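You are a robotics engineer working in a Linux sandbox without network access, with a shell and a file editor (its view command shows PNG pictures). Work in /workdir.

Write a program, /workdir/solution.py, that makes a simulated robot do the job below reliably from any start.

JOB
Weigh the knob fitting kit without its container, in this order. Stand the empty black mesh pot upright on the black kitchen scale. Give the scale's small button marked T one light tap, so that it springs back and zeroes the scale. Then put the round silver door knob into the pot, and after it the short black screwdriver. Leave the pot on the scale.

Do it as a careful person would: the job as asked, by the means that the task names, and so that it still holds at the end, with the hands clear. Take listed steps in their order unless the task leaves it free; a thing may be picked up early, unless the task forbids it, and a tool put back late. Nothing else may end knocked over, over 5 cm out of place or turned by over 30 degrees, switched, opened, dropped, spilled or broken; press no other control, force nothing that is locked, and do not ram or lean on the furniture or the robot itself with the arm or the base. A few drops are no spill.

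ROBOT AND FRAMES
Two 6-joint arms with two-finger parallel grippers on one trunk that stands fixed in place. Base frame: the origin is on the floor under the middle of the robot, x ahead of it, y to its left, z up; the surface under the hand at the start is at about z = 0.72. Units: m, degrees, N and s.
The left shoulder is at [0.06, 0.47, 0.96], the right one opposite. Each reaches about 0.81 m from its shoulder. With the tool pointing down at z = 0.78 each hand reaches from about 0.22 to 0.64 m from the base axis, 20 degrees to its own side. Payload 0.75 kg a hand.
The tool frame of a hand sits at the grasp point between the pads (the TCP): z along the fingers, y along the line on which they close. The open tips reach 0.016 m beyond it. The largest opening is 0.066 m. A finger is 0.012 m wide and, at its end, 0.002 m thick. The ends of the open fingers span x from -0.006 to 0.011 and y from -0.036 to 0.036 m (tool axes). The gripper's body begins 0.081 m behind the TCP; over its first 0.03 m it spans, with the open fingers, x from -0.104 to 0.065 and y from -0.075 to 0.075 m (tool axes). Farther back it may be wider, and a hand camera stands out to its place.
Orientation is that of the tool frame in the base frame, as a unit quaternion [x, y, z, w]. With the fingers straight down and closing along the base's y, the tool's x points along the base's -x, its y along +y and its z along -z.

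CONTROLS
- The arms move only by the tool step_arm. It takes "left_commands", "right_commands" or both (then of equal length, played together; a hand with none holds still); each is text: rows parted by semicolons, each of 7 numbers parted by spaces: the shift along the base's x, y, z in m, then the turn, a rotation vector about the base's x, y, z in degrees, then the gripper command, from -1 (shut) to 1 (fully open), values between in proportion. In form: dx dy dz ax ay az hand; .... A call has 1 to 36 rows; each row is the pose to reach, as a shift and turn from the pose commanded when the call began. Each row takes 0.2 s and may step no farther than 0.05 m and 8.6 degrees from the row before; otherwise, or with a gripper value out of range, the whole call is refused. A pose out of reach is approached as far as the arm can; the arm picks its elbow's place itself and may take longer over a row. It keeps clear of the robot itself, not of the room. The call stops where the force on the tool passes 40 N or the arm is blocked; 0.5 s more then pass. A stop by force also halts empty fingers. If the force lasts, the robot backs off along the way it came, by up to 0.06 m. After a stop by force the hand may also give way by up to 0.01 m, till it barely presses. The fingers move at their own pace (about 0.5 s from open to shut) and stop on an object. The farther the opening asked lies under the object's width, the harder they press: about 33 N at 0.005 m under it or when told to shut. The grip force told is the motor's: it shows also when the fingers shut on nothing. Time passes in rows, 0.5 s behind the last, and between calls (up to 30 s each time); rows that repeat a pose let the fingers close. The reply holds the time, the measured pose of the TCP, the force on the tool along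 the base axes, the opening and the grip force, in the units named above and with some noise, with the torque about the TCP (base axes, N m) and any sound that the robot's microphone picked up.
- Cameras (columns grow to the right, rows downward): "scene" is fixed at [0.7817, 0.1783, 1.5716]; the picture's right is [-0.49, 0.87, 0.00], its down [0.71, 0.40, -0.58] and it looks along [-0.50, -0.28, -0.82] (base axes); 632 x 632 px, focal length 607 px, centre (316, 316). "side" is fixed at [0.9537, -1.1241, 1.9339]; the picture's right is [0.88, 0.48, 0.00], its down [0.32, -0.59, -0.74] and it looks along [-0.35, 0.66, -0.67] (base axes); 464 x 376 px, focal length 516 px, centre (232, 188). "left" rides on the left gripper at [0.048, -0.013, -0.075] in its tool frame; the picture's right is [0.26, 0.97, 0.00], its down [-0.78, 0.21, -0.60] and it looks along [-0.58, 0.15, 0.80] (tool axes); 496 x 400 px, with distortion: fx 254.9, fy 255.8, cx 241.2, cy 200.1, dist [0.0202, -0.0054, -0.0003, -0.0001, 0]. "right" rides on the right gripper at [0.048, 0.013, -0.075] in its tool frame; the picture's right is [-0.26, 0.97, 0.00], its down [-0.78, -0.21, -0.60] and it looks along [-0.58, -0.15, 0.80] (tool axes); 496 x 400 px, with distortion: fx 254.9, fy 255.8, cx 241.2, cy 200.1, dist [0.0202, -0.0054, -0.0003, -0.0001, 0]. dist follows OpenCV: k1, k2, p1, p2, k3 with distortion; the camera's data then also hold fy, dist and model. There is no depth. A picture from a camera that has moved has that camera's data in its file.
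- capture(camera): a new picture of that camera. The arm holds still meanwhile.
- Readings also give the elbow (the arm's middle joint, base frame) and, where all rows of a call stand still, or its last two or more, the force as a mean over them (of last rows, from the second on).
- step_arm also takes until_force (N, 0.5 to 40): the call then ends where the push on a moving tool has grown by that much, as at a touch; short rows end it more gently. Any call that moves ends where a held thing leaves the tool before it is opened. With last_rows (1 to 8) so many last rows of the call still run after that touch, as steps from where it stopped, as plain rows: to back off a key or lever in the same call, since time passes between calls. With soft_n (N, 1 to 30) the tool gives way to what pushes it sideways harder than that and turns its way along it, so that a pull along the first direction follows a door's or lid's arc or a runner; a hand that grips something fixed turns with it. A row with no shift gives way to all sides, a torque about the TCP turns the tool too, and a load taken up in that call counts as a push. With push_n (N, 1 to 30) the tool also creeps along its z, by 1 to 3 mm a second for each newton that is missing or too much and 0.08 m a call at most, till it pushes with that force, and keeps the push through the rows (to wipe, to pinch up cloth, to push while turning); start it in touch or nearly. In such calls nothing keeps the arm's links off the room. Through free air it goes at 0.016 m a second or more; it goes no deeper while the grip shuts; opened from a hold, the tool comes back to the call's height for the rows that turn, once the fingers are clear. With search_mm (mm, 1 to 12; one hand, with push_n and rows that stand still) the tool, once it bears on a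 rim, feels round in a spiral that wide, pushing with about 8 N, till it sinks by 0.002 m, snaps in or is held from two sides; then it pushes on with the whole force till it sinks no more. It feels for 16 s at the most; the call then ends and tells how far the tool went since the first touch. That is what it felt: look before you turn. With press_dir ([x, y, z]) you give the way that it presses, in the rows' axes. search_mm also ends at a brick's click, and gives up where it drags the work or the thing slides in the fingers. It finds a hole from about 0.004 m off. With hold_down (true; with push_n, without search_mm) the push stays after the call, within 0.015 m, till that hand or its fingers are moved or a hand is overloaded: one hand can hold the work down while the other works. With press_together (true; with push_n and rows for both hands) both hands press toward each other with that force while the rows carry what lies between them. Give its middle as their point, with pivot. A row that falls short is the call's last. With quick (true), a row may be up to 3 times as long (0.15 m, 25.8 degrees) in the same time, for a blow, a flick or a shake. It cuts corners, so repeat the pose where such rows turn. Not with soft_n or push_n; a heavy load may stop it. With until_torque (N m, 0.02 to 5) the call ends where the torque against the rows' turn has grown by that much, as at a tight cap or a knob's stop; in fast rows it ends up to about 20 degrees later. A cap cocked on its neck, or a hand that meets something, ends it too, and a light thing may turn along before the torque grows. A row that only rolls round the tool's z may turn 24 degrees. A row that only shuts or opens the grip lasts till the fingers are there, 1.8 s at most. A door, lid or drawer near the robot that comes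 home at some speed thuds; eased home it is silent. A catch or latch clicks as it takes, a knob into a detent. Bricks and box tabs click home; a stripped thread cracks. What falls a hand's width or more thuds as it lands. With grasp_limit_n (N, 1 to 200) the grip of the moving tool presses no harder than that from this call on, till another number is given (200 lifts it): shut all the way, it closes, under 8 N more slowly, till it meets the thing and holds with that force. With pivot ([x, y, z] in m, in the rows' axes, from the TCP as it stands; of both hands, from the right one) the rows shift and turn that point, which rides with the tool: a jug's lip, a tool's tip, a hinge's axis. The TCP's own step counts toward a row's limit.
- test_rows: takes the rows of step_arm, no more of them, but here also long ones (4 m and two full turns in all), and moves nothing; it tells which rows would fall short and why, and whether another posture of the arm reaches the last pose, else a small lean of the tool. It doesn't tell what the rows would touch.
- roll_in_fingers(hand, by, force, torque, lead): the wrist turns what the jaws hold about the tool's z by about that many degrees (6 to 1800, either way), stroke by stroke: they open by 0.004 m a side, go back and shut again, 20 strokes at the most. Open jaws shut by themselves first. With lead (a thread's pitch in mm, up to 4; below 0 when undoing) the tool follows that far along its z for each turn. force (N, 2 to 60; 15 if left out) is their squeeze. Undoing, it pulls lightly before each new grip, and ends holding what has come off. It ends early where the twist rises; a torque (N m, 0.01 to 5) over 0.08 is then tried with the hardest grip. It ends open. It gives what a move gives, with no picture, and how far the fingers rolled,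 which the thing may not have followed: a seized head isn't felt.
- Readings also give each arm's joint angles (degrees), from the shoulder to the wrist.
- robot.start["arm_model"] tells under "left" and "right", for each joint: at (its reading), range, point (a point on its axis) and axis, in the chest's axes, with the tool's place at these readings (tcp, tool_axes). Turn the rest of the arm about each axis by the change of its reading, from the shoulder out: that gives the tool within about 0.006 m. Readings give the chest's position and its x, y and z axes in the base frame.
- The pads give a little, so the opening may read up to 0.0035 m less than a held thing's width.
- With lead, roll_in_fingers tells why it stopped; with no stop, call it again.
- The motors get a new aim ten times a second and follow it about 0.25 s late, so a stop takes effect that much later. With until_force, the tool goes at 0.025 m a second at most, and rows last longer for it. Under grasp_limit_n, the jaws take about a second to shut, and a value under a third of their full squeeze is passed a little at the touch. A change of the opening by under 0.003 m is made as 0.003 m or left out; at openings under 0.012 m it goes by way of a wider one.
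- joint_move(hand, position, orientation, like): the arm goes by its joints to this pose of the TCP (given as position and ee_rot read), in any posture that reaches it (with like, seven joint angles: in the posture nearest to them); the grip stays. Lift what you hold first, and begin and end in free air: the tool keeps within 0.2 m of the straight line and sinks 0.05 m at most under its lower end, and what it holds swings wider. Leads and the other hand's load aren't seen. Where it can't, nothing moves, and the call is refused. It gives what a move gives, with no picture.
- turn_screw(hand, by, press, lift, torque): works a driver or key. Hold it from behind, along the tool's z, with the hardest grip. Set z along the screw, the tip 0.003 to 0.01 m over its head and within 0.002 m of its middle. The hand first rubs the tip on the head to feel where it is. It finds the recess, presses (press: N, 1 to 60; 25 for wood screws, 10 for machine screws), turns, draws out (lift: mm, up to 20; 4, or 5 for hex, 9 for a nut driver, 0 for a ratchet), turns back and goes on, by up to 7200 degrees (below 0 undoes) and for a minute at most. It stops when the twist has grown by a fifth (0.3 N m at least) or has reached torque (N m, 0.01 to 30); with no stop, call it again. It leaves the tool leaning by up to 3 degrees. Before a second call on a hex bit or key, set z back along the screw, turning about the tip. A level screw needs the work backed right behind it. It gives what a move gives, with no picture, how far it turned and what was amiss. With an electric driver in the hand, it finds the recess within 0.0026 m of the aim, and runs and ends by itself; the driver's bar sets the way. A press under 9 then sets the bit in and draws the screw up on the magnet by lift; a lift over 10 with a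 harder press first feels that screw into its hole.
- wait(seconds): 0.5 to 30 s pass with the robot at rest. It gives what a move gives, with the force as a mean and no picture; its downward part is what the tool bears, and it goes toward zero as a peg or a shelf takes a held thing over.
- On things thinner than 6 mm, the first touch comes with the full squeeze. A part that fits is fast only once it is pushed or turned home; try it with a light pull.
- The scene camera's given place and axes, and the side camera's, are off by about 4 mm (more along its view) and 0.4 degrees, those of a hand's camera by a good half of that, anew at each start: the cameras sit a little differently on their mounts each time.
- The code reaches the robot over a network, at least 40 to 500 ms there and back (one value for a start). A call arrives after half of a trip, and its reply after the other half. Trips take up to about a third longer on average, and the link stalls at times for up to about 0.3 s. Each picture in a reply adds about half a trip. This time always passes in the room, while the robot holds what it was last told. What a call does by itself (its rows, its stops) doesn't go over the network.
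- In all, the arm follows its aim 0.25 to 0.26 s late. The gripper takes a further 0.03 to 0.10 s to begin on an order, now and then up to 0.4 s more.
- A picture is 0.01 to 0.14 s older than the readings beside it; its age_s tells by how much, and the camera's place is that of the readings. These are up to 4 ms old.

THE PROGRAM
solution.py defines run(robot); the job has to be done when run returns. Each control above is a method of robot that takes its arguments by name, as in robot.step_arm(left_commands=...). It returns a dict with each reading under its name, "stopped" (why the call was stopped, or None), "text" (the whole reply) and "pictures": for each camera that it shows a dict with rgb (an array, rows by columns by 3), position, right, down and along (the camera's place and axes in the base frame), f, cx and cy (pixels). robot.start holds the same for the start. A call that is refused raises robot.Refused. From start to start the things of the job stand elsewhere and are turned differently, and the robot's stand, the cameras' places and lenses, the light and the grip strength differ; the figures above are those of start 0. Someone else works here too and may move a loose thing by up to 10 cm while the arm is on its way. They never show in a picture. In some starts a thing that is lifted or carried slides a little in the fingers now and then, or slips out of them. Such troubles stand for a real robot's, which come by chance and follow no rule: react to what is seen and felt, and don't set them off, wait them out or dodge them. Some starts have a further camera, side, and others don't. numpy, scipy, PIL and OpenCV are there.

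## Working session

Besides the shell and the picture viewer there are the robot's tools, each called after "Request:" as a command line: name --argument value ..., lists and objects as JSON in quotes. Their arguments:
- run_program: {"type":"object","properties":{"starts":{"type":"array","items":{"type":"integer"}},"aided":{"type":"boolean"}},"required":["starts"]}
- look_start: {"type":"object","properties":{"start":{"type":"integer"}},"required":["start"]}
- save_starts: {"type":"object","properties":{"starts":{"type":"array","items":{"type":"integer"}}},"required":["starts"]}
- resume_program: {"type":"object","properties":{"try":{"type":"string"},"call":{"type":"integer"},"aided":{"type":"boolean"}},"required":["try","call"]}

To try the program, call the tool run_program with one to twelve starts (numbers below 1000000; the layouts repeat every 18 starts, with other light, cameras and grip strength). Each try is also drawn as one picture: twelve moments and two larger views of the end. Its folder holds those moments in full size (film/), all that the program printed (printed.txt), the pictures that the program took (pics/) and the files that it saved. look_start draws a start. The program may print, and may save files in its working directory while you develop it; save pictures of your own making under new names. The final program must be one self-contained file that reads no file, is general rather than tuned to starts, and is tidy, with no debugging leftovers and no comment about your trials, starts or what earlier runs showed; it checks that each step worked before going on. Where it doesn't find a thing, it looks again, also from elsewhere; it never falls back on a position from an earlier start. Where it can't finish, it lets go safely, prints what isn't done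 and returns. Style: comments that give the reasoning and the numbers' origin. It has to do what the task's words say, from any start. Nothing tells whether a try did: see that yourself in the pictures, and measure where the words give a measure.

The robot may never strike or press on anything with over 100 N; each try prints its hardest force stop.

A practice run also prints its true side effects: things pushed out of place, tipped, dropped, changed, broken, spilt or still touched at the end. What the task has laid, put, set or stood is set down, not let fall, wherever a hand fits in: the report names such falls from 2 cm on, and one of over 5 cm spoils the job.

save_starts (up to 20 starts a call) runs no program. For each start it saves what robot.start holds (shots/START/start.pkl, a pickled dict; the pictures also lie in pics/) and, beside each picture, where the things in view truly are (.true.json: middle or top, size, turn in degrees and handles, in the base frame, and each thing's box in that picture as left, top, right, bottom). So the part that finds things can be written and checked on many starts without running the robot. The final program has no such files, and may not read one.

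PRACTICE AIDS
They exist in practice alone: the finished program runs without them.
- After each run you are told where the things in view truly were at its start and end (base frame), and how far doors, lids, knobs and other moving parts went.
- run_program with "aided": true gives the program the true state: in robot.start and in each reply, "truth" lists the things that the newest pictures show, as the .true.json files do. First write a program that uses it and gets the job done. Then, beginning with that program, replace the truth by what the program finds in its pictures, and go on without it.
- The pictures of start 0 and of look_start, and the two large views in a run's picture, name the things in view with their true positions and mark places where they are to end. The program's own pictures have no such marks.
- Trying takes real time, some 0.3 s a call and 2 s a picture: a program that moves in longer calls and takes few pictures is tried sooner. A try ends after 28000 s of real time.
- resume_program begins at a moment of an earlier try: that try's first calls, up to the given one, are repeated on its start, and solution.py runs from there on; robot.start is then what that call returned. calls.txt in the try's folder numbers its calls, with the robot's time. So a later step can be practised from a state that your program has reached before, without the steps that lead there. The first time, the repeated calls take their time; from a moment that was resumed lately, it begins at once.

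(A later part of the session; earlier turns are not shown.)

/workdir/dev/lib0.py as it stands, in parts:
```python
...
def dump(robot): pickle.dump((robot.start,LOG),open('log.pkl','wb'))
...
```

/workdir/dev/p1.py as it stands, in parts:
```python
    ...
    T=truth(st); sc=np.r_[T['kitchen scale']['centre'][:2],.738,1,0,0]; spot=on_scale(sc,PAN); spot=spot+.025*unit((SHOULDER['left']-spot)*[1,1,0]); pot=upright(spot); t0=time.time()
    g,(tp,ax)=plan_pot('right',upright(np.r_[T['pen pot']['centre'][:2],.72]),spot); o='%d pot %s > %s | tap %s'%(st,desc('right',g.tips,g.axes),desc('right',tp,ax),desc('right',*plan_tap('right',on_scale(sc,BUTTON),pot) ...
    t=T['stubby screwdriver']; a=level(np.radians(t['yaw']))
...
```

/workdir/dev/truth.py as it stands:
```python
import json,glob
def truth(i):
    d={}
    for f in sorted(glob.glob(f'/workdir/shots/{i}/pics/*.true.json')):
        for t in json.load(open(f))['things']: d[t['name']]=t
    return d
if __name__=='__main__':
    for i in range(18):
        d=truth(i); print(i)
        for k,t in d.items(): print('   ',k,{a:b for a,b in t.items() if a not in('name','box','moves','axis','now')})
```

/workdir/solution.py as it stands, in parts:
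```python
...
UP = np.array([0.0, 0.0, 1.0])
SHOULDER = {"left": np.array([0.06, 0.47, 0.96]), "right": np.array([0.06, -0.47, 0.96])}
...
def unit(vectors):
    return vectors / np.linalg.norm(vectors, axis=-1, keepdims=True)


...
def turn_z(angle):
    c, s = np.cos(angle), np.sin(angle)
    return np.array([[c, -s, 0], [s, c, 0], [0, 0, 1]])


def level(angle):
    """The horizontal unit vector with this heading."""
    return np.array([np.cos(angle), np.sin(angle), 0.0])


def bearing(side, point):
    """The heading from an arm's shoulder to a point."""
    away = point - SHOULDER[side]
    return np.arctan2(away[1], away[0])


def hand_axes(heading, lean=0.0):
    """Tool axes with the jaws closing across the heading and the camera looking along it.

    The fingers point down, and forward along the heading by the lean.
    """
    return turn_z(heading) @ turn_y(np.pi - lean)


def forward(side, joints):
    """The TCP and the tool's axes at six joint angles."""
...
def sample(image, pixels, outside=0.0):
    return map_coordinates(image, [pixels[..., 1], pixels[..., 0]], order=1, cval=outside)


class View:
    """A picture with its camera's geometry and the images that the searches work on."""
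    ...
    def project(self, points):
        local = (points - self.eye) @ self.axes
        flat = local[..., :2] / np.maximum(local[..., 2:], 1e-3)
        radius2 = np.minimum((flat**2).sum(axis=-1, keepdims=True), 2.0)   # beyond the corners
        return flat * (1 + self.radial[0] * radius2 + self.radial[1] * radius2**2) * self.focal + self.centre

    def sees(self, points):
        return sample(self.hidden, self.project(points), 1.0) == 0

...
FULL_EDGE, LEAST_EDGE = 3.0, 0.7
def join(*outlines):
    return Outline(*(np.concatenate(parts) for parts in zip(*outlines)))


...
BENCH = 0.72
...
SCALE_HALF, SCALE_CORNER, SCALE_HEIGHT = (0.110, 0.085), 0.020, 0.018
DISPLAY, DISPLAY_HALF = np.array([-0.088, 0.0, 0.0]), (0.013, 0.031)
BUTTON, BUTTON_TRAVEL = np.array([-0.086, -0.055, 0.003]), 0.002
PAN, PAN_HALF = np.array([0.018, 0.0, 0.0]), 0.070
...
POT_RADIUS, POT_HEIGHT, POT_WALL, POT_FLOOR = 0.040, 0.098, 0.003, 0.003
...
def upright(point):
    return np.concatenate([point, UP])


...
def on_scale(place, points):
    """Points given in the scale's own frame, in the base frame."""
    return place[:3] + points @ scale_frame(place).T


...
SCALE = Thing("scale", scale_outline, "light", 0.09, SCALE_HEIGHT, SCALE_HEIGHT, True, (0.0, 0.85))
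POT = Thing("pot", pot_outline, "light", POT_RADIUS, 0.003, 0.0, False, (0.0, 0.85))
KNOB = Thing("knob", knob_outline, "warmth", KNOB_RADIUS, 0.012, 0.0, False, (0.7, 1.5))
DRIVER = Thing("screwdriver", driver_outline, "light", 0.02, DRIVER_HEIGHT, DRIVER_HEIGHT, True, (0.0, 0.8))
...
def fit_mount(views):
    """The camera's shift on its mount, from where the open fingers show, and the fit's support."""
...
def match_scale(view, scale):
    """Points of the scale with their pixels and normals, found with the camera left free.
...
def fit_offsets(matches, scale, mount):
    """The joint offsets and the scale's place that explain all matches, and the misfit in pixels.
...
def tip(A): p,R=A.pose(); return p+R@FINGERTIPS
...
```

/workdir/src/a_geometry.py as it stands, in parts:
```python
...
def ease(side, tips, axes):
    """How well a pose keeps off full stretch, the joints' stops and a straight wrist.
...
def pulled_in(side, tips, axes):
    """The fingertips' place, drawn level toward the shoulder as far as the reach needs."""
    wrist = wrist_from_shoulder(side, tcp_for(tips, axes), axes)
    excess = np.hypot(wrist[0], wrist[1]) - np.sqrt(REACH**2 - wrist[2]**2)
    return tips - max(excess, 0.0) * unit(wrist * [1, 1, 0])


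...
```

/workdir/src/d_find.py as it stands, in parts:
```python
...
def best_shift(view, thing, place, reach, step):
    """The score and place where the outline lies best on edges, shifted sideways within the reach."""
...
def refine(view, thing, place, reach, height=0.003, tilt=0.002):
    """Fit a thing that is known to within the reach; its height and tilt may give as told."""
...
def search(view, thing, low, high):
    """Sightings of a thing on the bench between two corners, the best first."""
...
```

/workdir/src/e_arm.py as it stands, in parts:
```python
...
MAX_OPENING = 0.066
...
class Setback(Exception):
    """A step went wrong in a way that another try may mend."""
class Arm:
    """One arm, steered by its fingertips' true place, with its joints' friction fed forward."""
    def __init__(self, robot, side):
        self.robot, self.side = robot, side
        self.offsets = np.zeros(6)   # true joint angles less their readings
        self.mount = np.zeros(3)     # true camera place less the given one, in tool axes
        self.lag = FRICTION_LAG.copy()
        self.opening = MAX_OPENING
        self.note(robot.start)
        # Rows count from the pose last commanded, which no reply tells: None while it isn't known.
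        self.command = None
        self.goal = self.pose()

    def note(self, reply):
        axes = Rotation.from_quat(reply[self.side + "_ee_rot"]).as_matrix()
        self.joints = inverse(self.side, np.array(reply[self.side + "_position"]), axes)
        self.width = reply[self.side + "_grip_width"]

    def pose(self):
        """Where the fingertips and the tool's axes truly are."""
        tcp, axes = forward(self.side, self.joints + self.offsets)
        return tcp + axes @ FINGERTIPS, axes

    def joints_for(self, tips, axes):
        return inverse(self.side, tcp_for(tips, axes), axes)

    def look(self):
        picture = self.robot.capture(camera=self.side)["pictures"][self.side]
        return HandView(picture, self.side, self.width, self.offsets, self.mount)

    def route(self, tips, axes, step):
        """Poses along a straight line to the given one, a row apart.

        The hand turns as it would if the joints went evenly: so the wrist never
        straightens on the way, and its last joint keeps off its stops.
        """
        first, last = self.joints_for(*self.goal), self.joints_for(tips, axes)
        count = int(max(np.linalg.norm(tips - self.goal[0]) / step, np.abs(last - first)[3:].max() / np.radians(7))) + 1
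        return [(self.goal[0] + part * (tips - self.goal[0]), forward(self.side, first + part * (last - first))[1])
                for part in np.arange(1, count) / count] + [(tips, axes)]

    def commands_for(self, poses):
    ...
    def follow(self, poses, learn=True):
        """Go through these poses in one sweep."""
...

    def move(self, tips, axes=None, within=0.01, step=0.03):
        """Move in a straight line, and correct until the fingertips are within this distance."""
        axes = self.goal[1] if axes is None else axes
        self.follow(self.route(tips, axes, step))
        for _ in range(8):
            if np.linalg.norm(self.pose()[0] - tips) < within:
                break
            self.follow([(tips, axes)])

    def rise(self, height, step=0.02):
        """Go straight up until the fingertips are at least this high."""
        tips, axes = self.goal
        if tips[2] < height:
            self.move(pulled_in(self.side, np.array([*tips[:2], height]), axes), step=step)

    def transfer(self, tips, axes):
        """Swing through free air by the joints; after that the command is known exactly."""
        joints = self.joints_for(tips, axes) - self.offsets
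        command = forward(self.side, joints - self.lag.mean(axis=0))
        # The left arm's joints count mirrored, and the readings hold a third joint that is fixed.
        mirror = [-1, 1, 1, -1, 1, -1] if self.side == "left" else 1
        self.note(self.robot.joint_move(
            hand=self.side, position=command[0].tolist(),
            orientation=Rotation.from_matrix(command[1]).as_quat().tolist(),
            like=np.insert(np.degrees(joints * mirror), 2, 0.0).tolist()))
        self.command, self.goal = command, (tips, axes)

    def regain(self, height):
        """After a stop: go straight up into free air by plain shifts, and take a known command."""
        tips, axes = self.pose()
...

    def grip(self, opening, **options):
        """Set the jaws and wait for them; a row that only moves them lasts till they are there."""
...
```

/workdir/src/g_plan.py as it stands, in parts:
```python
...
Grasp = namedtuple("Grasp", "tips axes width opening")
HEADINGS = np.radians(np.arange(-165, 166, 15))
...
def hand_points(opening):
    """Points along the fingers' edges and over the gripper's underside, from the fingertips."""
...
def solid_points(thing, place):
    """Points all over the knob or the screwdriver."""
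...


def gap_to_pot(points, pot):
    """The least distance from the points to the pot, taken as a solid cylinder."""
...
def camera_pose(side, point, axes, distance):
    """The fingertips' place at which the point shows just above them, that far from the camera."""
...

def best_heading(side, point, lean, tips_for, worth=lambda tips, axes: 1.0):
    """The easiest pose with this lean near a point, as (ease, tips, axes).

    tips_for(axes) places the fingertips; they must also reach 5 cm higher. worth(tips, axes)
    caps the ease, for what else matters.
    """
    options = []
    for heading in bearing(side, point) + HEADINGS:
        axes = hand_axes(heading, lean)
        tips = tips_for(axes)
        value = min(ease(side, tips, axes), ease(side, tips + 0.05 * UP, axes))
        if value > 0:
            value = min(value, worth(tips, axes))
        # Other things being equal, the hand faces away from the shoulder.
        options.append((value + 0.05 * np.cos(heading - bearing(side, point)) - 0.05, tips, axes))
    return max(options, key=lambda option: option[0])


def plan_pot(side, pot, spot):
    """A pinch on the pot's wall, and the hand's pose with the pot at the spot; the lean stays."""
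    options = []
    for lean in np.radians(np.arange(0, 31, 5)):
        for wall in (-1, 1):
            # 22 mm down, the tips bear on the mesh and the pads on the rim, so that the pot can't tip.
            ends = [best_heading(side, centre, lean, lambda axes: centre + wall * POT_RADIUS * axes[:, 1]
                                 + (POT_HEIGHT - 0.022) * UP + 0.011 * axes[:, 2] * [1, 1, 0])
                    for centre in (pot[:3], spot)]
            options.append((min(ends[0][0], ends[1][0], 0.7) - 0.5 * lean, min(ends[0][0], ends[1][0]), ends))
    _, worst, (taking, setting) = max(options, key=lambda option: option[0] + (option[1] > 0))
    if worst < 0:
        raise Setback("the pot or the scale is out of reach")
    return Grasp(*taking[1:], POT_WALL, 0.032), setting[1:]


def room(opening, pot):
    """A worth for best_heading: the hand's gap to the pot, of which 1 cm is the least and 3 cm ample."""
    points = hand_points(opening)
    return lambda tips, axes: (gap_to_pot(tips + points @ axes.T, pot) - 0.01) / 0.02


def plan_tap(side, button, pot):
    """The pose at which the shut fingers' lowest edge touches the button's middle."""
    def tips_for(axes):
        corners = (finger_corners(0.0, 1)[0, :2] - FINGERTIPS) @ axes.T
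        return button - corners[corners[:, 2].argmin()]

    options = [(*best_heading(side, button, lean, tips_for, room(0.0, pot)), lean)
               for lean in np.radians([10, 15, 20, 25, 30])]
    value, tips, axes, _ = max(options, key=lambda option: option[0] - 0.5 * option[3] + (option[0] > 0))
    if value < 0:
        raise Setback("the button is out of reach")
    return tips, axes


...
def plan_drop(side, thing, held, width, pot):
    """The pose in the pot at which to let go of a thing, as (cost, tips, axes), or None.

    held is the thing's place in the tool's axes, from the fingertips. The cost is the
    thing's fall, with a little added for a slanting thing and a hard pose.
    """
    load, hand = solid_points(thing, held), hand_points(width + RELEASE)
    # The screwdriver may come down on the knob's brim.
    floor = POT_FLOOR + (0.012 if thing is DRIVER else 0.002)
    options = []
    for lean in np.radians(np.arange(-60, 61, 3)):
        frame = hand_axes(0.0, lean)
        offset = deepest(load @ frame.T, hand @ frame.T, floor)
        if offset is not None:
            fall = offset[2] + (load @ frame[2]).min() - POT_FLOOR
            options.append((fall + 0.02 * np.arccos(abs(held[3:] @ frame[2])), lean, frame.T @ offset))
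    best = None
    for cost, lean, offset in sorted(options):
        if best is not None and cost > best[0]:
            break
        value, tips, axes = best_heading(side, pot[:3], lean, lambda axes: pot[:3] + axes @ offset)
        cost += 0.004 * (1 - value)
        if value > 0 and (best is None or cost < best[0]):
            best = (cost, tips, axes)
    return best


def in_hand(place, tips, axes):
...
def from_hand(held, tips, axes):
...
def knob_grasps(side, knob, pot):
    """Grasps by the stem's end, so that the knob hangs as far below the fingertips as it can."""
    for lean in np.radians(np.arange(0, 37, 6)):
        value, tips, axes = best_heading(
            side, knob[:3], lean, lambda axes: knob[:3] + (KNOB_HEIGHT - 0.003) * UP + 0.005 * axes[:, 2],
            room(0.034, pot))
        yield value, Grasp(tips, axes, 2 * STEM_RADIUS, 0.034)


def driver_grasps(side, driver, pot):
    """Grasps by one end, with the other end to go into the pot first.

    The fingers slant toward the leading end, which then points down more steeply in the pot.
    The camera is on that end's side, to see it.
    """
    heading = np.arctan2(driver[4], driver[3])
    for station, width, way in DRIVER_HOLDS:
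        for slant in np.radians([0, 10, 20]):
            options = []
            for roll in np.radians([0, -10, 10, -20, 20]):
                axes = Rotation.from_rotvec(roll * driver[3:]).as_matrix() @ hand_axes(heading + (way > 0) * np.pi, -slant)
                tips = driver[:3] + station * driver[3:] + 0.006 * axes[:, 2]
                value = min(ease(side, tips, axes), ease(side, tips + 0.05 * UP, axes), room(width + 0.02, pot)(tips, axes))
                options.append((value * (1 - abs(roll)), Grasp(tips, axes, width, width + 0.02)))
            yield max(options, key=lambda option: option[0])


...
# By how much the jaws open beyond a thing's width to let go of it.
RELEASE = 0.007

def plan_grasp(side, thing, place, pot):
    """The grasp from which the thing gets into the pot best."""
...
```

View /workdir/dev/v.png

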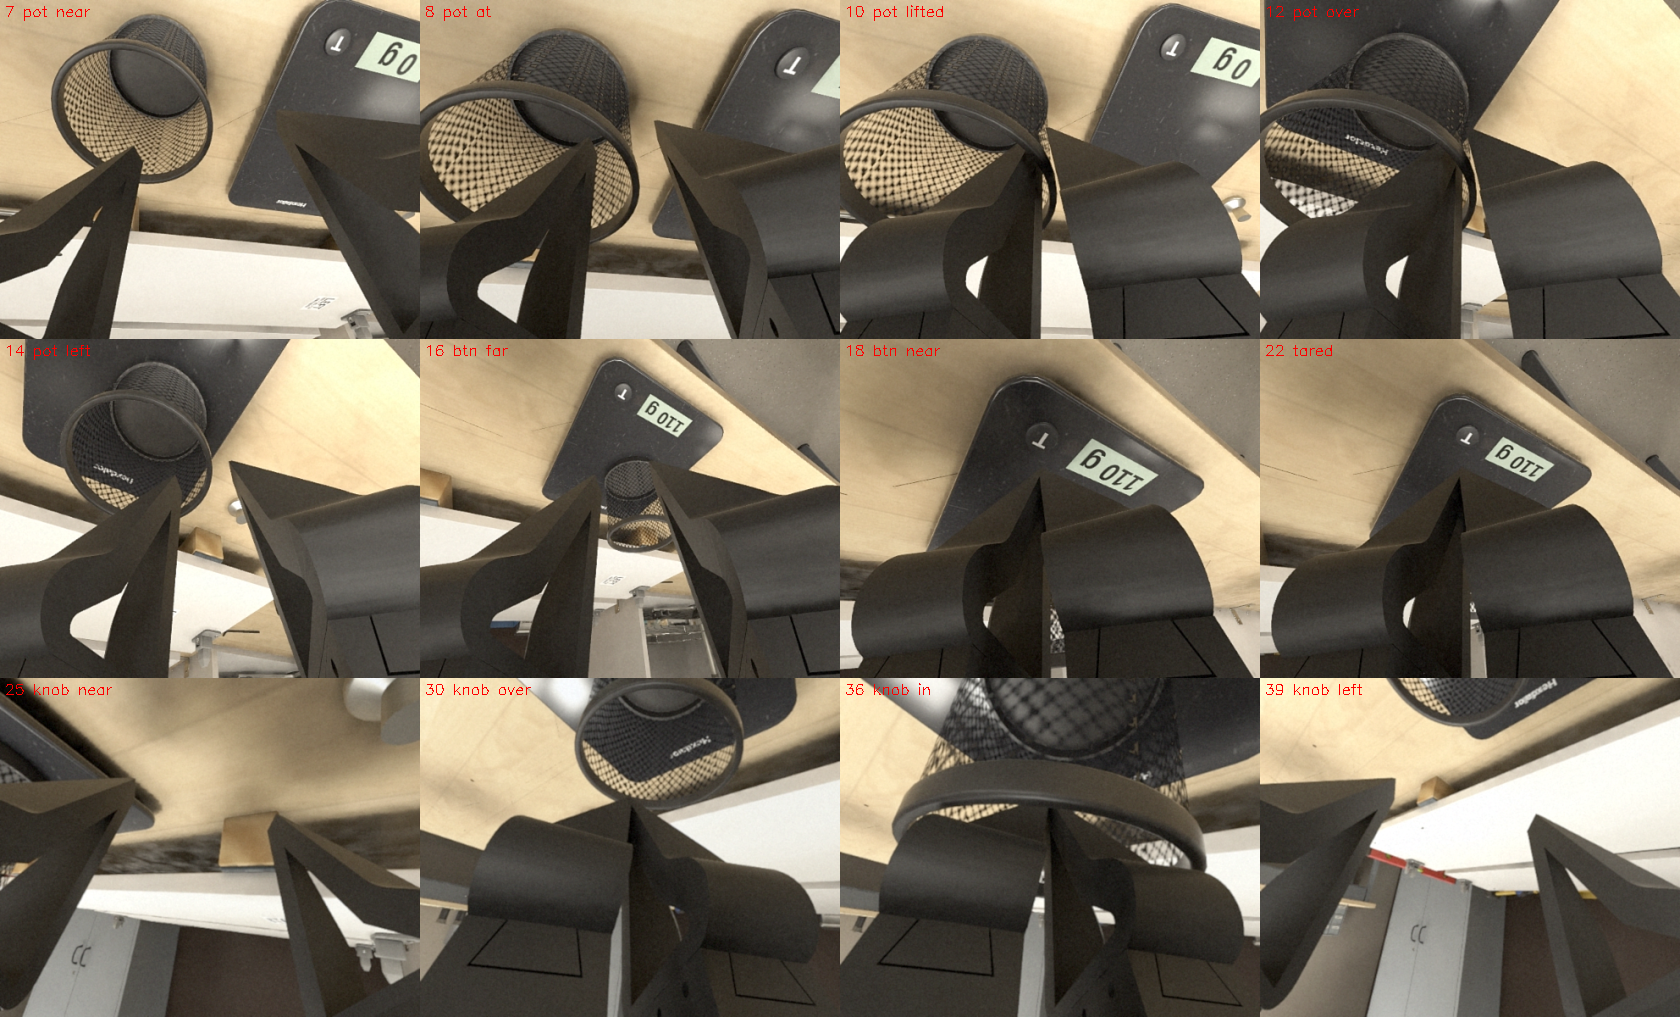

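```bash
cd /workdir; cp -r src old/src2
python3 - <<'E'
import re
def sub(f,a,b):
    s=open(f).read(); assert s.count(a)==1,(f,a,s.count(a)); open(f,'w').write(s.replace(a,b))
f='src/e_arm.py'
sub(f,'''    def route(self, tips, axes, step):
        """Poses along a straight line to the given one, a row apart.

        The hand turns as it would if the joints went evenly: so the wrist never
        straightens on the way, and its last joint keeps off its stops.
        """
        first, last = self.joints_for(*self.goal), self.joints_for(tips, axes)
        count = int(max(np.linalg.norm(tips - self.goal[0]) / step, np.abs(last - first)[3:].max() / np.radians(7))) + 1
        return [(self.goal[0] + part * (tips - self.goal[0]), forward(self.side, first + part * (last - first))[1])
                for part in np.arange(1, count) / count] + [(tips, axes)]
''','''    def route(self, start, end, step):
        """Poses along a straight line between two, a row apart.

        The hand turns as it would if the joints went evenly: so the wrist never
        straightens on the way, and its last joint keeps off its stops.
        """
        first, last = self.joints_for(*start), self.joints_for(*end)
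        count = int(max(np.linalg.norm(end[0] - start[0]) / step, np.abs(last - first)[3:].max() / np.radians(7))) + 1
        return [(start[0] + part * (end[0] - start[0]), forward(self.side, first + part * (last - first))[1])
                for part in np.arange(1, count) / count] + [end]
''')
sub(f,'''    def move(self, tips, axes=None, within=0.01, step=0.03):
        """Move in a straight line, and correct until the fingertips are within this distance."""
        axes = self.goal[1] if axes is None else axes
        self.follow(self.route(tips, axes, step))
        for _ in range(8):
            if np.linalg.norm(self.pose()[0] - tips) < within:
                break
            self.follow([(tips, axes)])

    def rise(self, height, step=0.02):
        """Go straight up until the fingertips are at least this high."""
        tips, axes = self.goal
        if tips[2] < height:
            self.move(pulled_in(self.side, np.array([*tips[:2], height]), axes), step=step)
''','''    def miss(self):
        """Where the fingertips are from where they were sent."""
        return self.pose()[0] - self.goal[0]

    def settle(self, within):
        """Correct until the fingertips are within this distance of their goal."""
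        for _ in range(8):
            if np.linalg.norm(self.miss()) < within:
                break
            self.follow([self.goal])

    def move(self, tips, axes, within=0.01, step=0.012):
        """Move in a straight line, slowly enough for work near things."""
        self.follow(self.route(self.goal, (tips, axes), step))
        self.settle(within)
''')
sub(f,'''        self.note(self.robot.joint_move(
            hand=self.side, position=command[0].tolist(),
            orientation=Rotation.from_matrix(command[1]).as_quat().tolist(),
            like=np.insert(np.degrees(joints * mirror), 2, 0.0).tolist()))
''','''        self.command = None
        self.note(self.robot.joint_move(
            hand=self.side, position=command[0].tolist(),
            orientation=Rotation.from_matrix(command[1]).as_quat().tolist(),
            like=np.insert(np.degrees(joints * mirror), 2, 0.0).tolist()))
''')
f='src/g_plan.py'
sub(f,'''def best_heading(side, point, lean, tips_for, worth=lambda tips, axes: 1.0):
    """The easiest pose with this lean near a point, as (ease, tips, axes).

    tips_for(axes) places the fingertips; they must also reach 5 cm higher. worth(tips, axes)
    caps the ease, for what else matters.
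    """
    options = []
    for heading in bearing(side, point) + HEADINGS:
        axes = hand_axes(heading, lean)
        tips = tips_for(axes)
        value = min(ease(side, tips, axes), ease(side, tips + 0.05 * UP, axes))
''','''def best_heading(side, point, frame, tips_for, worth=lambda tips, axes: 1.0):
    """The easiest pose near a point that turns the frame about the vertical, as (ease, tips, axes).

    tips_for(axes) places the fingertips; they must also reach 3 cm higher. worth(tips, axes)
    caps the ease, for what else matters.
    """
    options = []
    for heading in bearing(side, point) + HEADINGS:
        axes = turn_z(heading) @ frame
        tips = tips_for(axes)
        value = min(ease(side, tips, axes), ease(side, tips + 0.03 * UP, axes))
''')
s=open(f).read()
i=s.index('def plan_pot('); j=s.index('def room(')
s=s[:i]+'''def plan_stand(side, held, spot):
    """The easiest pose in which the held pot stands upright at the spot, as (ease, tips, axes)."""
    frame = Rotation.align_vectors([UP, [0, 1, 0]], [held[3:], [0, 1, 0]], [1e6, 1])[0].as_matrix()
    return best_heading(side, spot, frame, lambda axes: spot - axes @ held[:3])


def plan_pinch(side, pot, spot):
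    """A pinch on the pot's wall from which it can be stood at the spot, with the least lean that does."""
    options = []
    for lean in np.radians(np.arange(0, 31, 5)):
        for wall in (-1, 1):
            # 22 mm down, the tips bear on the mesh and the pads on the rim, so that the pot can't tip.
            value, tips, axes = best_heading(
                side, pot[:3], hand_axes(0.0, lean), lambda axes: pot[:3] + wall * POT_RADIUS * axes[:, 1]
                + (POT_HEIGHT - 0.022) * UP + 0.011 * axes[:, 2] * [1, 1, 0])
            value = min(value, plan_stand(side, in_hand(pot, tips, axes), spot)[0], 0.7)
            if value > 0:
                options.append((value - 0.5 * lean, Grasp(tips, axes, POT_WALL, 0.032)))
    if not options:
        raise Setback("the pot or the scale is out of reach")
    return max(options, key=lambda option: option[0])[1]


'''+s[j:]
s=s.replace("best_heading(side, button, lean, tips_for","best_heading(side, button, hand_axes(0.0, lean), tips_for")
s=s.replace("best_heading(side, pot[:3], lean, lambda axes: pot[:3] + axes @ offset)","best_heading(side, pot[:3], hand_axes(0.0, lean), lambda axes: pot[:3] + axes @ offset)")
s=s.replace("side, knob[:3], lean, lambda axes","side, knob[:3], hand_axes(0.0, lean), lambda axes")
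s=s.replace('''    """A worth for best_heading: the hand's gap to the pot, of which 1 cm is the least and 3 cm ample."""
    points = hand_points(opening)
    return lambda tips, axes: (gap_to_pot(tips + points @ axes.T, pot) - 0.01) / 0.02
''','''    """A worth for best_heading: the room that the hand has.

    To the pot, 1 cm is the least and 3 cm ample. The gripper's wide body stays over the
    other things on the bench, of which the highest, a door on battens, stands 64 mm high.
    """
    points = hand_points(opening)
    body = points[points[:, 2] == points[:, 2].min()]
    return lambda tips, axes: min((gap_to_pot(tips + points @ axes.T, pot) - 0.01) / 0.02,
                                  (tips[2] + (body @ axes[2]).min() - BENCH - 0.07) / 0.005)
''')
s=s.replace("for slant in np.radians([0, 10, 20]):","for slant in np.radians([0, 8, 15]):").replace("RELEASE = 0.007","RELEASE = 0.005")
s=s.replace("cost += 0.004 * (1 - value)","cost += 0.002 * (1 - value)")
open(f,'w').write(s)
f='src/d_find.py'
open(f,'a').write('''

def sight(view, thing, place, reach):
    """The thing's place if it shows within the reach of where it is expected, else None."""
    step = min(thing.blob_radius / 8, 0.003)
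    turns = np.radians(np.arange(-16, 17, 8)) if thing.lies else [0.0]
    guesses = [best_shift(view, thing, np.concatenate([place[:3], turn_z(turn) @ place[3:]]), reach, step)
               for turn in turns]
    sighting = refine(view, thing, max(guesses, key=lambda guess: guess[0])[1], 1.5 * step)
    return sighting.place if sighting.score > 0.45 and sighting.in_view > 0.35 else None


def read_display(view, scale):
    """The display seen square on, at 0.5 mm a pixel, from 0 (blank) to 1 (ink); None if it is hidden."""
    down, right = np.mgrid[-0.0105:0.0106:0.0005, -0.028:0.0281:0.0005]
    points = on_scale(scale, DISPLAY - np.dstack([down, right, 0 * down]))
    light = sample(view.images["light"], view.project(points))
    blank, ink = np.percentile(light, [75, 2])
    if not view.sees(points).all() or blank - ink < FULL_EDGE:
        return None
    return np.clip((blank - light) / (blank - ink), 0, 1).astype(np.float32)


def shows_zero(display):
    """Whether the text is as short as "0 g", which is 26 mm wide; each further digit adds 11 mm."""
    return np.ptp(np.flatnonzero(display.max(axis=0) > 0.5)) * 0.0005 < 0.0315


def same_reading(first, second):
    """Whether two views of the display agree in every stroke, once lined up."""
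    first, second = (cv2.GaussianBlur(display, (0, 0), 1.5) for display in (first, second))
    return min(np.abs(np.roll(first, (down, right), (0, 1)) - second).max()
               for down in range(-3, 4) for right in range(-3, 4)) < 0.4
''')
E
cat > src/h_job.py <<'E'


# ---------------------------------------------------------------- the job

# Corners of the part of the bench that the arms can reach.
AREA = (0.22, -0.6), (0.72, 0.6)
# On the way, hand and load pass 3 cm over the highest thing, which is the pot on the scale.
CLEAR = BENCH + SCALE_HEIGHT + POT_HEIGHT + 0.03
# A hand waits to its own side, out of the other's way and out of the fixed cameras' view of the bench.
PARK = {"left": np.array([0.36, 0.40, 0.965]), "right": np.array([0.36, -0.40, 0.965])}
# The last look at a thing is from this far over the grasp, where the fingers still clear its top.
HOVER = 0.035
TRIES = 6

# What a hand holds: its place in the tool's axes from the fingertips, and the grasp that took it.
Load = namedtuple("Load", "arm thing held grasp")


class Job:
    def __init__(self, robot):
        self.robot = robot
        self.arms = {side: Arm(robot, side) for side in SHOULDER}
        self.fixed_cameras = [name for name in robot.start["pictures"] if name not in SHOULDER]
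        self.places = {}      # where each thing was last seen
        self.load = None
        self.display = None   # what the scale showed after the last step
        self.taps = 0

    # ------------------------------------------------------------ moving

    def arm_for(self, place):
        return self.arms["left" if place[1] > 0 else "right"]

    def travel(self, arm, tips, axes, within=0.01):
        """Go up, over everything and down to a pose; the other arm makes way first."""
        for other in self.arms.values():
            if other is not arm:
                self.park(other)
        self.go_over(arm, tips, axes)
        arm.settle(within)

    def go_over(self, arm, tips, axes):
        points = hand_points(arm.opening)
        if self.load and self.load.arm is arm:
            points = np.concatenate([points, solid_points(self.load.thing, self.load.held)])

        def raised(tips, axes):
            height = max(tips[2], CLEAR - (points @ axes[2]).min())
            return pulled_in(arm.side, np.array([*tips[:2], height]), axes), axes

        # Each leg's end is repeated, or the trailing arm would cut the corner.
        first, last = raised(*arm.goal), raised(tips, axes)
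        arm.follow(arm.route(arm.goal, first, 0.025) + [first]
                   + [raised(*pose) for pose in arm.route(first, last, 0.04)] + [last]
                   + arm.route(last, (tips, axes), 0.025))

    def park(self, arm):
        if arm.command is None:
            arm.regain(CLEAR + 0.07)
        if not np.array_equal(arm.goal[0], PARK[arm.side]):
            self.go_over(arm, PARK[arm.side], hand_axes(0.0))

    # ------------------------------------------------------------ looking

    def view_of(self, arm, point, axes, distance):
        self.travel(arm, camera_pose(arm.side, point, axes, distance), axes)
        return arm.look()

    def leads(self, thing):
        """Places where a thing may be: where it was, what the fixed cameras show, what the hands' do."""
        if thing in self.places:
            yield self.places[thing]
        for arm in self.arms.values():
            self.park(arm)
        views = [View(self.robot.capture(camera=name)["pictures"][name]) for name in self.fixed_cameras]
        yield from best_places(views, thing)
        for y in (0.25, 0.05, 0.42, -0.05, -0.25, -0.42):
            point = np.array([0.47, y, BENCH])
            arm = self.arm_for(point)
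            yield from best_places([self.view_of(arm, point, hand_axes(0.0, -0.1), 0.33)], thing)

    def calibrate(self):
        """Find the scale, and learn from its looks where each hand truly is for given readings."""
        for scale in self.leads(SCALE):
            matches, mounts = [], {}
            for arm in self.arms.values():
                found = self.study_scale(arm, scale)
                if len(found) < 2:
                    break
                matches += found
                mounts[arm.side] = arm.mount
            else:
                offsets, scale, misfit = fit_offsets(matches, scale, mounts)
                # A true fit leaves about 0.3 pixels.
                if misfit < 1.0:
                    for arm in self.arms.values():
                        arm.offsets = offsets[arm.side]
                    self.places[SCALE] = scale
                    return
        raise Setback("the scale is nowhere to be seen")

    def study_scale(self, arm, scale):
        """Fit the camera's mount, and match the scale in two views with the wrist bent differently."""
        self.park(arm)
        arm.grip(MAX_OPENING)
        views, matches = [arm.look()], []
        heading = bearing(arm.side, scale[:3])
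        distance = np.linalg.norm(scale[:2] - SHOULDER[arm.side][:2])
        # How far short of the scale the fingertips are, their height over the bench, the lean and the turn.
        for back, height, lean, turn in ((0.11, 0.205, 0, 0), (0.15, 0.155, 25, 0), (0.10, 0.22, 10, 25), (0.10, 0.22, 10, -25)):
            axes = hand_axes(heading + np.radians(turn), np.radians(lean))
            tips = np.array([*scale[:2], BENCH + height]) - max(back, distance - 0.56) * level(heading)
            self.travel(arm, pulled_in(arm.side, tips, axes), axes)
            views.append(arm.look())
            if len(views) > 2:
                arm.mount, support = fit_mount(views)
                matches = [match_scale(view.place(arm.offsets, arm.mount), scale) for view in views[1:]]
                matches = [match for match in matches if match and support > 0.5]
                if len(matches) >= 2:
                    break
        return matches

    def inspect(self, arm):
        """Look at the scale: note where it and the pot on it stand, and return what it shows."""
        for turn, lean in np.radians([(0, 10), (25, 20), (-25, 20)]):
            middle = (on_scale(self.places[SCALE], DISPLAY) + 2 * self.places[POT][:3]) / 3 + 0.04 * UP
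            view = self.view_of(arm, middle, hand_axes(bearing(arm.side, middle) + turn, lean), 0.27)
            scale = sight(view, SCALE, self.places[SCALE], 0.01)
            pot = sight(view, POT, self.places[POT], 0.02)
            display = None if scale is None else read_display(view, scale)
            if display is not None:
                return display
        raise Setback("the pot doesn't show on the scale")

    # ------------------------------------------------------------ taking and letting go

    def spot(self):
        """Where the pot is to stand: on the pan, a little toward the arm that will fill it."""
        middle = on_scale(self.places[SCALE], PAN)
        return middle + 0.025 * unit((SHOULDER["left"] - middle) * [1, 1, 0])

    def plan(self, arm, thing, place):
        if thing is POT:
            return plan_pinch(arm.side, place, self.spot())
        return plan_grasp(arm.side, thing, place, self.places[POT])

    def close_in(self, thing, place):
        """Follow a lead until the open hand hovers over the thing: (arm, grasp, place), or None."""
        for _ in range(4):
            arm = self.arm_for(place)
            middle = np.array([*place[:2], BENCH + (POT_HEIGHT / 2 if thing is POT else thing.blob_height)])
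            arm.opening = MAX_OPENING
            view = self.view_of(arm, middle, hand_axes(bearing(arm.side, middle), 0.1), 0.26)
            seen = sight(view, thing, place, 0.02)
            place = seen if seen is not None else next(iter(best_places([view], thing)), None)
            if place is None:
                return None
            if seen is not None:
                grasp = self.plan(arm, thing, place)
                arm.opening = grasp.opening
                self.travel(arm, grasp.tips + HOVER * UP, grasp.axes, 0.004)
                seen = sight(arm.look(), thing, place, 0.01)
                if seen is not None:
                    self.places[thing] = seen
                    return arm, follow_thing(grasp, place, seen), seen
        return None

    def take(self, thing):
        """Find a thing and lift it."""
        if self.load:
            return self.load.arm
        found = next(filter(None, (self.close_in(thing, place) for place in self.leads(thing))), None)
        if found is None:
            raise Setback(f"the {thing.name} is nowhere to be seen")
        arm, grasp, place = found
        arm.move(grasp.tips + 0.012 * UP, grasp.axes, 0.003)
        arm.move(grasp.tips, grasp.axes, 0.0025, step=0.006)
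        arm.grip(0.0)
        self.load = Load(arm, thing, in_hand(place, *arm.pose()), grasp)
        self.check_hold()
        arm.move(pulled_in(arm.side, grasp.tips + 0.04 * UP, grasp.axes), grasp.axes)
        self.check_hold()
        self.measure_load()
        return arm

    def check_hold(self):
        arm, thing, _, grasp = self.load
        if not max(grasp.width - 0.006, 0.0015) < arm.width < grasp.width + 0.005:
            self.load = None
            raise Setback(f"the {thing.name} isn't in the hand")

    def measure_load(self):
        """See how the thing sits in the fingers."""
        arm, thing, held, _ = self.load
        sighting = refine(arm.look(), thing, from_hand(held, *arm.pose()), 0.005, 0.004, 0.1)

    def let_go(self, opening):
        arm, self.load = self.load.arm, None
        arm.grip(opening)

    def lower(self, arm, tips, axes):
        """Come down the last 14 mm in steps, and stop where something bears the load."""
        for height in np.linspace(0.010, -0.002, 4):
            arm.follow([(tips + height * UP, axes)], learn=False)
            # In free air the fingertips end within 2.5 mm of their goal.
            if arm.miss()[2] > 0.0035:
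                break

    # ------------------------------------------------------------ the steps

    def stand_pot(self):
        arm = self.take(POT)
        _, tips, axes = plan_stand(arm.side, self.load.held, self.spot())
        self.travel(arm, tips + 0.03 * UP, axes, 0.004)
        sight(arm.look(), SCALE, self.places[SCALE], 0.01)
        self.measure_load()
        self.check_hold()
        arm.move(tips + 0.014 * UP, axes, 0.003)
        self.lower(arm, tips, axes)
        self.check_hold()
        self.places[POT] = upright(self.spot())
        self.let_go(self.load.grasp.opening)
        arm.move(pulled_in(arm.side, tips + HOVER * UP, axes), axes)
        sight(arm.look(), POT, self.places[POT], 0.01)
        arm.opening = MAX_OPENING
        self.display = self.inspect(arm)
        if shows_zero(self.display):
            raise Setback("the scale doesn't bear the pot")

    def zero_scale(self):
        arm = self.arm_for(on_scale(self.places[SCALE], BUTTON))
        tips, axes = plan_tap(arm.side, on_scale(self.places[SCALE], BUTTON), self.places[POT])
        arm.opening = 0.0
        self.travel(arm, tips + 0.03 * UP, axes, 0.004)
        scale = sight(arm.look(), SCALE, self.places[SCALE], 0.01)
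        if scale is None:
            raise Setback("the scale has moved")
        tips[:2] += on_scale(scale, BUTTON)[:2] - on_scale(self.places[SCALE], BUTTON)[:2]
        arm.move(tips + 0.009 * UP, axes, 0.0015, step=0.007)
        depth = BUTTON_TRAVEL + 0.002 + 0.0015 * self.taps
        self.taps += 1
        arm.follow([(tips + height * UP, axes) for height in (0.005, 0.001, -depth / 2, -depth, -depth, 0.006, 0.02)], learn=False)
        arm.opening = MAX_OPENING
        self.display = self.inspect(arm)
        if not shows_zero(self.display):
            raise Setback("the scale doesn't show zero")

    def put_in(self, thing):
        arm = self.take(thing)
        pot = self.places[POT]
        drop = plan_drop(arm.side, thing, self.load.held, arm.width, pot)
        if drop is None:
            raise Setback(f"the {thing.name} can't be got into the pot")
        _, tips, axes = drop
        load = solid_points(thing, from_hand(self.load.held, tips, axes))
        lift = pot[2] + POT_HEIGHT + 0.02 - load[:, 2].min()
        self.travel(arm, pulled_in(arm.side, tips + lift * UP, axes), axes, 0.004)
        sight(arm.look(), POT, pot, 0.01)
        self.measure_load()
        self.check_hold()
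        arm.move(tips + 0.014 * UP, axes, 0.003)
        arm.move(tips, axes, 0.0025, step=0.005)
        self.check_hold()
        arm.look()
        self.let_go(arm.width + RELEASE)
        arm.look()
        arm.move(pulled_in(arm.side, tips + lift * UP, axes), axes)
        arm.opening = MAX_OPENING
        before, self.display = self.display, self.inspect(arm)
        if same_reading(before, self.display):
            raise Setback(f"the scale doesn't bear the {thing.name}")


def best_places(views, thing):
    """The likeliest places of a thing on the bench in these views."""
    sightings = sorted((sighting for view in views for sighting in search(view, thing, *AREA)), key=lambda s: -s.score)
    return [sighting.place for sighting in sightings[:3] if sighting.score > 0.35]


def follow_thing(grasp, old, new):
    """The grasp, shifted and turned as the thing is from its old place to its new one."""
    turn = Rotation.from_rotvec(np.cross(old[3:], new[3:]) * UP).as_matrix()
    return grasp._replace(tips=new[:3] + turn @ (grasp.tips - old[:3]), axes=turn @ grasp.axes)


def run(robot):
    job = Job(robot)
    for arm in job.arms.values():
        arm.transfer(PARK[arm.side], hand_axes(0.0))
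    steps = [("finding the scale", job.calibrate), ("standing the pot on the scale", job.stand_pot),
             ("zeroing the scale", job.zero_scale), ("putting the knob in", lambda: job.put_in(KNOB)),
             ("putting the screwdriver in", lambda: job.put_in(DRIVER))]
    for number, (_, step) in enumerate(steps):
        try:
            step()
        except (Setback, robot.Refused) as trouble:
            print(f"Not done: {', '.join(name for name, _ in steps[number:])} ({trouble}).")
            break
    for arm in job.arms.values():
        job.park(arm)
E
cat > dev/tail.py <<'E'


# ======== practice-only logger ========
import pickle as _pk, inspect as _in, time as _tm
np.set_printoptions(precision=1, suppress=True, linewidth=200)
_NAMES={'pot':'pen pot','knob':'spare door knob','screwdriver':'stubby screwdriver','scale':'kitchen scale'}
_run=run
def run(robot):
    LOG=[]; out=open('o.txt','w'); st=dict(t=0,n=0,truth={t['name']:t for t in robot.start.get('truth',[])},job=None)
    def P(*a): print('%3d %5.1f'%(st['n'],st['t']),*a,file=out,flush=True)
    def who(): return '<'.join(f.function for f in _in.stack(0)[2:9] if f.function in Job.__dict__ and f.function not in('go_over','view_of'))
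    class Proxy:
        start=robot.start; Refused=robot.Refused
        def __getattr__(s,name):
            def call(**k):
                st['n']+=1
                try: r=getattr(robot,name)(**k)
                except robot.Refused as e: P('REFUSED',name,e); raise
                st['t']=r.get('time_s',st['t'])
                if name=='capture':
                    for t in r.get('truth',[]): st['truth'][t['name']]=t
                    c=k['camera']; j=st['job']; A=j.arms.get(c); pic=dict(r['pictures'][c])
                    LOG.append(dict(tag=who(),cam=c,pic=pic,truth=dict(st['truth']),n=st['n'],w=A and A.width,off=A and A.offsets,mount=A and A.mount,pose=A and A.pose(),
                        places={t.name:p for t,p in j.places.items()},load=j.load and (j.load.thing.name,j.load.held)))
                    P('pic',len(LOG)-1,c,who())
                else:
                    if r.get('stopped'): P('STOPPED',who(),r['stopped'])
                    if 'sound' in r['text'].lower() or 'hear' in r['text'].lower(): P('SOUND',who(),[l for l in r['text'].split('\n') if 'sound' in l.lower() or 'hear' in l.lower()])
                return r
            return call
    def true_place(thing):
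        t=st['truth'].get(_NAMES[thing.name])
        if not t: return None
        c=np.array(t['centre'])
        if thing is DRIVER: return np.r_[c-.022*level(np.radians(t['yaw'])),level(np.radians(t['yaw']))]
        if thing is SCALE: return np.r_[c[:2],.738,level(np.radians(t['yaw']+90))]
        return np.r_[c-UP*t['size'][2]/2,UP]
    def err(thing,p):
        q=true_place(thing)
        if q is None or p is None: return None if p is None else (p[:3]*1e3).round()
        s=st['job'].places.get(SCALE); d=0 if s is None else s[:3]-true_place(SCALE)[:3]
        return '%s a%.0f tilt%s'%((p[:3]-q[:3]-d)*1e3,np.degrees(np.arccos(min(1,p[3:]@q[3:]))),st['truth'][_NAMES[thing.name]].get('tilt'))
    g=globals()
    def wrap(name,fmt,owner=None):
        f=getattr(owner,name) if owner else g[name]
        def w(*a,**k):
            t0=_tm.process_time(); r=f(*a,**k); s=fmt(r,*a,**k)
            if s is not None: P('   ',name,s,'(%.1fs)'%(_tm.process_time()-t0) if _tm.process_time()-t0>.5 else '')
            return r
        setattr(owner,name,w) if owner else g.__setitem__(name,w)
    top=lambda: [f.function for f in _in.stack(0)[3:6]]
    wrap('refine',lambda r,v,th,*a,**k: None if 'search' in top() else '%s s%.2f v%.2f %s'%(th.name,r.score,r.in_view,err(th,r.place)))
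    wrap('search',lambda r,v,th,*a,**k: th.name+' '+' | '.join('s%.2f %s'%(s.score,err(th,s.place)) for s in r[:3]))
    wrap('fit_mount',lambda r,*a: '%s %.2f'%(r[0]*1e3,r[1]))
    wrap('match_scale',lambda r,*a: None if r else 'FAILED')
    wrap('fit_offsets',lambda r,*a: '%s %s %s misfit %.2f'%(np.degrees(r[0]['left']),np.degrees(r[0]['right']),err(SCALE,r[1]),r[2]))
    wrap('shows_zero',lambda r,d: '%s width %.1f'%(r,np.ptp(np.flatnonzero(d.max(axis=0)>.5))*.5))
    wrap('same_reading',lambda r,*a: r)
    lean=lambda ax: np.degrees(np.arccos(-ax[2,2]))
    wrap('plan_drop',lambda r,side,th,held,w,pot: None if 'plan_grasp' in top() or not r else 'lean %.0f fall %.0f'%(lean(r[2]),1e3*(solid_points(th,from_hand(held,*r[1:]))[:,2].min()-pot[2]-POT_FLOOR)))
    wrap('plan',lambda r,*a: 'lean %.0f width %.1f'%(lean(r.axes),r.width*1e3),Job)
    wrap('follow',lambda r,A,poses,**k: '%s %d rows miss %s w%.1f %s'%(A.side[0],len(poses),A.miss()*1e3,A.width*1e3,who().split('<')[0]),Arm)
    wrap('grip',lambda r,A,o,**k: '%.1f -> %.1f miss %s'%(o*1e3,A.width*1e3,A.miss()*1e3),Arm)
    i0=Job.__init__
    def init(s,r): st['job']=s; i0(s,r)
    Job.__init__=init
    s0=Setback.__init__
    Setback.__init__=lambda s,m: (P('SETBACK',m),s0(s,m))[1]
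    try: _run(Proxy())
    finally: _pk.dump(LOG,open('log.pkl','wb'))
E
cat > dev/mk.sh <<'E'
#!/bin/bash
cd /workdir; if [ "$1" = final ]; then cat src/[a-z]_*.py > solution.py; else cat src/[a-z]_*.py dev/tail.py > solution.py; fi; python3 -m py_compile solution.py && echo built
E
chmod +x dev/mk.sh; dev/mk.sh
sed -i "s/g,(tp,ax)=plan_pot('right',upright(np.r_\[T\['pen pot'\]\['centre'\]\[:2\],.72\]),spot);/p0=upright(np.r_[T['pen pot']['centre'][:2],.72]); g=plan_pinch('right',p0,spot); _,tp,ax=plan_stand('right',in_hand(p0,g.tips,g.axes),spot);/" dev/p1.py; OMP_NUM_THREADS=1 python3 dev/p1.py
```

```text
built
0 pot lean0 q0,59,-4 e1.0 > lean0 q0,75,-3 e1.0 | tap lean20 q-33,29,79 e0.8
     knob w15 lean18 q0,37,0 e1.0 > lean29 q0,50,0 e0.1 fall 45 depth 26 tilt 11
     scre w5 lean14 q22,40,89 e0.8 > lean45 q-40,40,60 e1.0 fall 12 depth 19 tilt 30 t0.8
1 pot lean15 q2,38,-6 e1.0 > lean15 q-8,62,31 e1.0 | tap lean20 q-21,32,50 e0.9
     knob w15 lean0 q0,35,0 e1.0 > lean6 q0,73,0 e0.4 fall 36 depth 37 tilt 6
     scre w5 lean14 q-14,67,-58 e1.0 > lean45 q55,44,-90 e0.8 fall 12 depth 19 tilt 29 t0.6
2 pot lean0 q0,46,-5 e1.0 > lean0 q0,75,-3 e1.0 | tap lean20 q-33,29,79 e0.8
     knob w15 lean18 q-22,37,67 e1.0 > lean29 q0,50,0 e0.1 fall 45 depth 26 tilt 11
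     scre w5 lean14 q12,76,53 e0.6 > lean45 q-40,40,60 e1.0 fall 12 depth 19 tilt 30 t0.8
3 pot lean15 q2,35,-6 e1.0 > lean15 q-8,62,31 e1.0 | tap lean20 q-21,32,50 e0.9
     knob w15 lean6 q-5,33,35 e1.0 > lean6 q0,73,0 e0.4 fall 37 depth 37 tilt 0
     scre w5 lean14 q23,39,66 e1.0 > lean45 q55,44,-90 e0.8 fall 12 depth 19 tilt 30 t0.6
4 pot lean25 q14,37,-31 e1.0 > lean25 q-15,53,37 e1.0 | tap lean20 q-18,36,47 e1.0
     knob w15 lean18 q-22,38,67 e1.0 > lean21 q0,55,0 e0.8 fall 40 depth 33 tilt 3
     scre w5 lean14 q11,34,145 e0.2 > lean45 q-50,33,72 e1.0 fall 12 depth 19 tilt 29 t0.7
5 pot lean15 q1,42,-5 e1.0 > lean15 q-8,61,32 e1.0 | tap lean25 q-35,35,80 e0.9
     knob w15 lean24 q-33,35,78 e1.0 > lean29 q0,47,0 e0.5 fall 46 depth 26 tilt 5
     scre w5 lean12 q-7,56,-97 e0.8 > lean45 q-42,38,62 e1.0 fall 13 depth 21 tilt 36 t0.7
6 pot lean0 q0,48,-5 e1.0 > lean0 q0,74,10 e1.0 | tap lean20 q-32,30,78 e0.8
     knob w15 lean6 q-2,38,17 e1.0 > lean9 q0,70,0 e0.4 fall 37 depth 36 tilt 3
     scre w5 lean14 q-20,44,-94 e0.8 > lean45 q55,30,-79 e0.9 fall 12 depth 19 tilt 29 t0.6
7 pot lean0 q0,47,-5 e1.0 > lean0 q0,74,10 e1.0 | tap lean20 q-32,30,78 e0.8
     knob w15 lean6 q10,32,-87 e0.9 > lean9 q0,70,0 e0.4 fall 37 depth 36 tilt 3
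     scre w34 lean14 q-3,71,-10 e1.0 > lean54 q-69,46,103 e0.7 fall 19 depth 4 tilt 20 t0.7
8 pot lean0 q0,55,-4 e1.0 > lean0 q0,75,57 e1.0 | tap lean20 q-28,33,74 e1.0
     knob w15 lean18 q-27,31,73 e0.9 > lean21 q0,56,0 e0.6 fall 40 depth 33 tilt 3
     scre w5 lean14 q-20,31,-116 e0.5 > lean45 q-49,33,71 e1.0 fall 12 depth 19 tilt 29 t0.7
9 pot lean0 q0,49,-5 e1.0 > lean0 q0,75,-3 e1.0 | tap lean20 q-33,29,79 e0.8
     knob w15 lean18 q0,47,0 e1.0 > lean29 q0,50,0 e0.1 fall 45 depth 26 tilt 11
     scre w5 lean14 q19,50,79 e1.0 > lean45 q-40,40,60 e1.0 fall 12 depth 19 tilt 29 t0.6
10 pot lean0 q0,54,-4 e1.0 > lean0 q0,75,57 e1.0 | tap lean20 q-28,33,74 e1.0
     knob w15 lean18 q-30,34,92 e0.8 > lean21 q0,56,0 e0.6 fall 40 depth 33 tilt 3
     scre w5 lean12 q-12,55,-68 e1.0 > lean45 q-49,33,71 e1.0 fall 13 depth 21 tilt 36 t0.6
11 pot lean15 q15,36,-50 e1.0 > lean15 q-8,62,31 e1.0 | tap lean20 q-21,32,50 e0.9
     knob w15 lean11 q-4,55,18 e1.0 > lean9 q0,67,0 e0.9 fall 37 depth 36 tilt 3
     scre w5 lean14 q12,76,48 e0.9 > lean45 q55,44,-90 e0.8 fall 12 depth 19 tilt 29 t0.6
12 pot lean0 q0,49,-5 e1.0 > lean0 q0,75,57 e1.0 | tap lean20 q-28,33,74 e1.0
     knob w15 lean24 q-21,38,49 e1.0 > lean24 q0,50,0 e1.0 fall 41 depth 32 tilt 0
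     scre w5 lean8 q0,71,4 e1.0 > lean45 q-49,33,71 e1.0 fall 13 depth 21 tilt 36 t0.6
13 pot lean0 q0,49,-5 e1.0 > lean0 q0,68,-4 e1.0 | tap lean20 q-35,33,98 e0.7
     knob w15 lean24 q-29,40,72 e1.0 > lean24 q0,54,0 e0.4 fall 41 depth 32 tilt 0
     scre w34 lean14 q-3,74,-12 e1.0 > lean54 q-62,49,92 e0.8 fall 19 depth 4 tilt 20 t0.7
14 pot lean0 q0,49,-5 e1.0 > lean0 q0,74,10 e1.0 | tap lean20 q-32,30,78 e0.8
     knob w15 lean6 q2,39,-17 e1.0 > lean9 q0,70,0 e0.4 fall 37 depth 36 tilt 3
     scre w5 lean14 q-18,48,-50 e1.0 > lean45 q55,30,-79 e0.9 fall 12 depth 19 tilt 29 t0.7
15 pot lean0 q0,53,-5 e1.0 > lean0 q0,75,57 e1.0 | tap lean20 q-28,33,74 e1.0
     knob w15 lean18 q-32,31,96 e0.8 > lean21 q0,56,0 e0.6 fall 40 depth 33 tilt 3
     scre w5 lean14 q-11,29,-147 e0.2 > lean45 q-49,33,71 e1.0 fall 12 depth 19 tilt 29 t0.7
16 pot lean15 q1,41,-5 e1.0 > lean15 q-8,61,32 e1.0 | tap lean25 q-35,35,80 e0.9
     knob w15 lean24 q32,36,-76 e1.0 > lean29 q0,47,0 e0.5 fall 46 depth 26 tilt 5
     scre w5 lean12 q-15,48,-158 e0.1 > lean45 q-42,38,62 e1.0 fall 13 depth 21 tilt 37 t0.7
17 pot lean0 q0,41,-6 e1.0 > lean0 q0,74,10 e1.0 | tap lean20 q-32,30,78 e0.8
     knob w15 lean6 q-8,32,53 e1.0 > lean9 q0,70,0 e0.4 fall 37 depth 36 tilt 3
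     scre w34 lean14 q-21,32,-112 e0.6 > lean54 q-69,46,103 e0.7 fall 19 depth 4 tilt 20 t0.6
```

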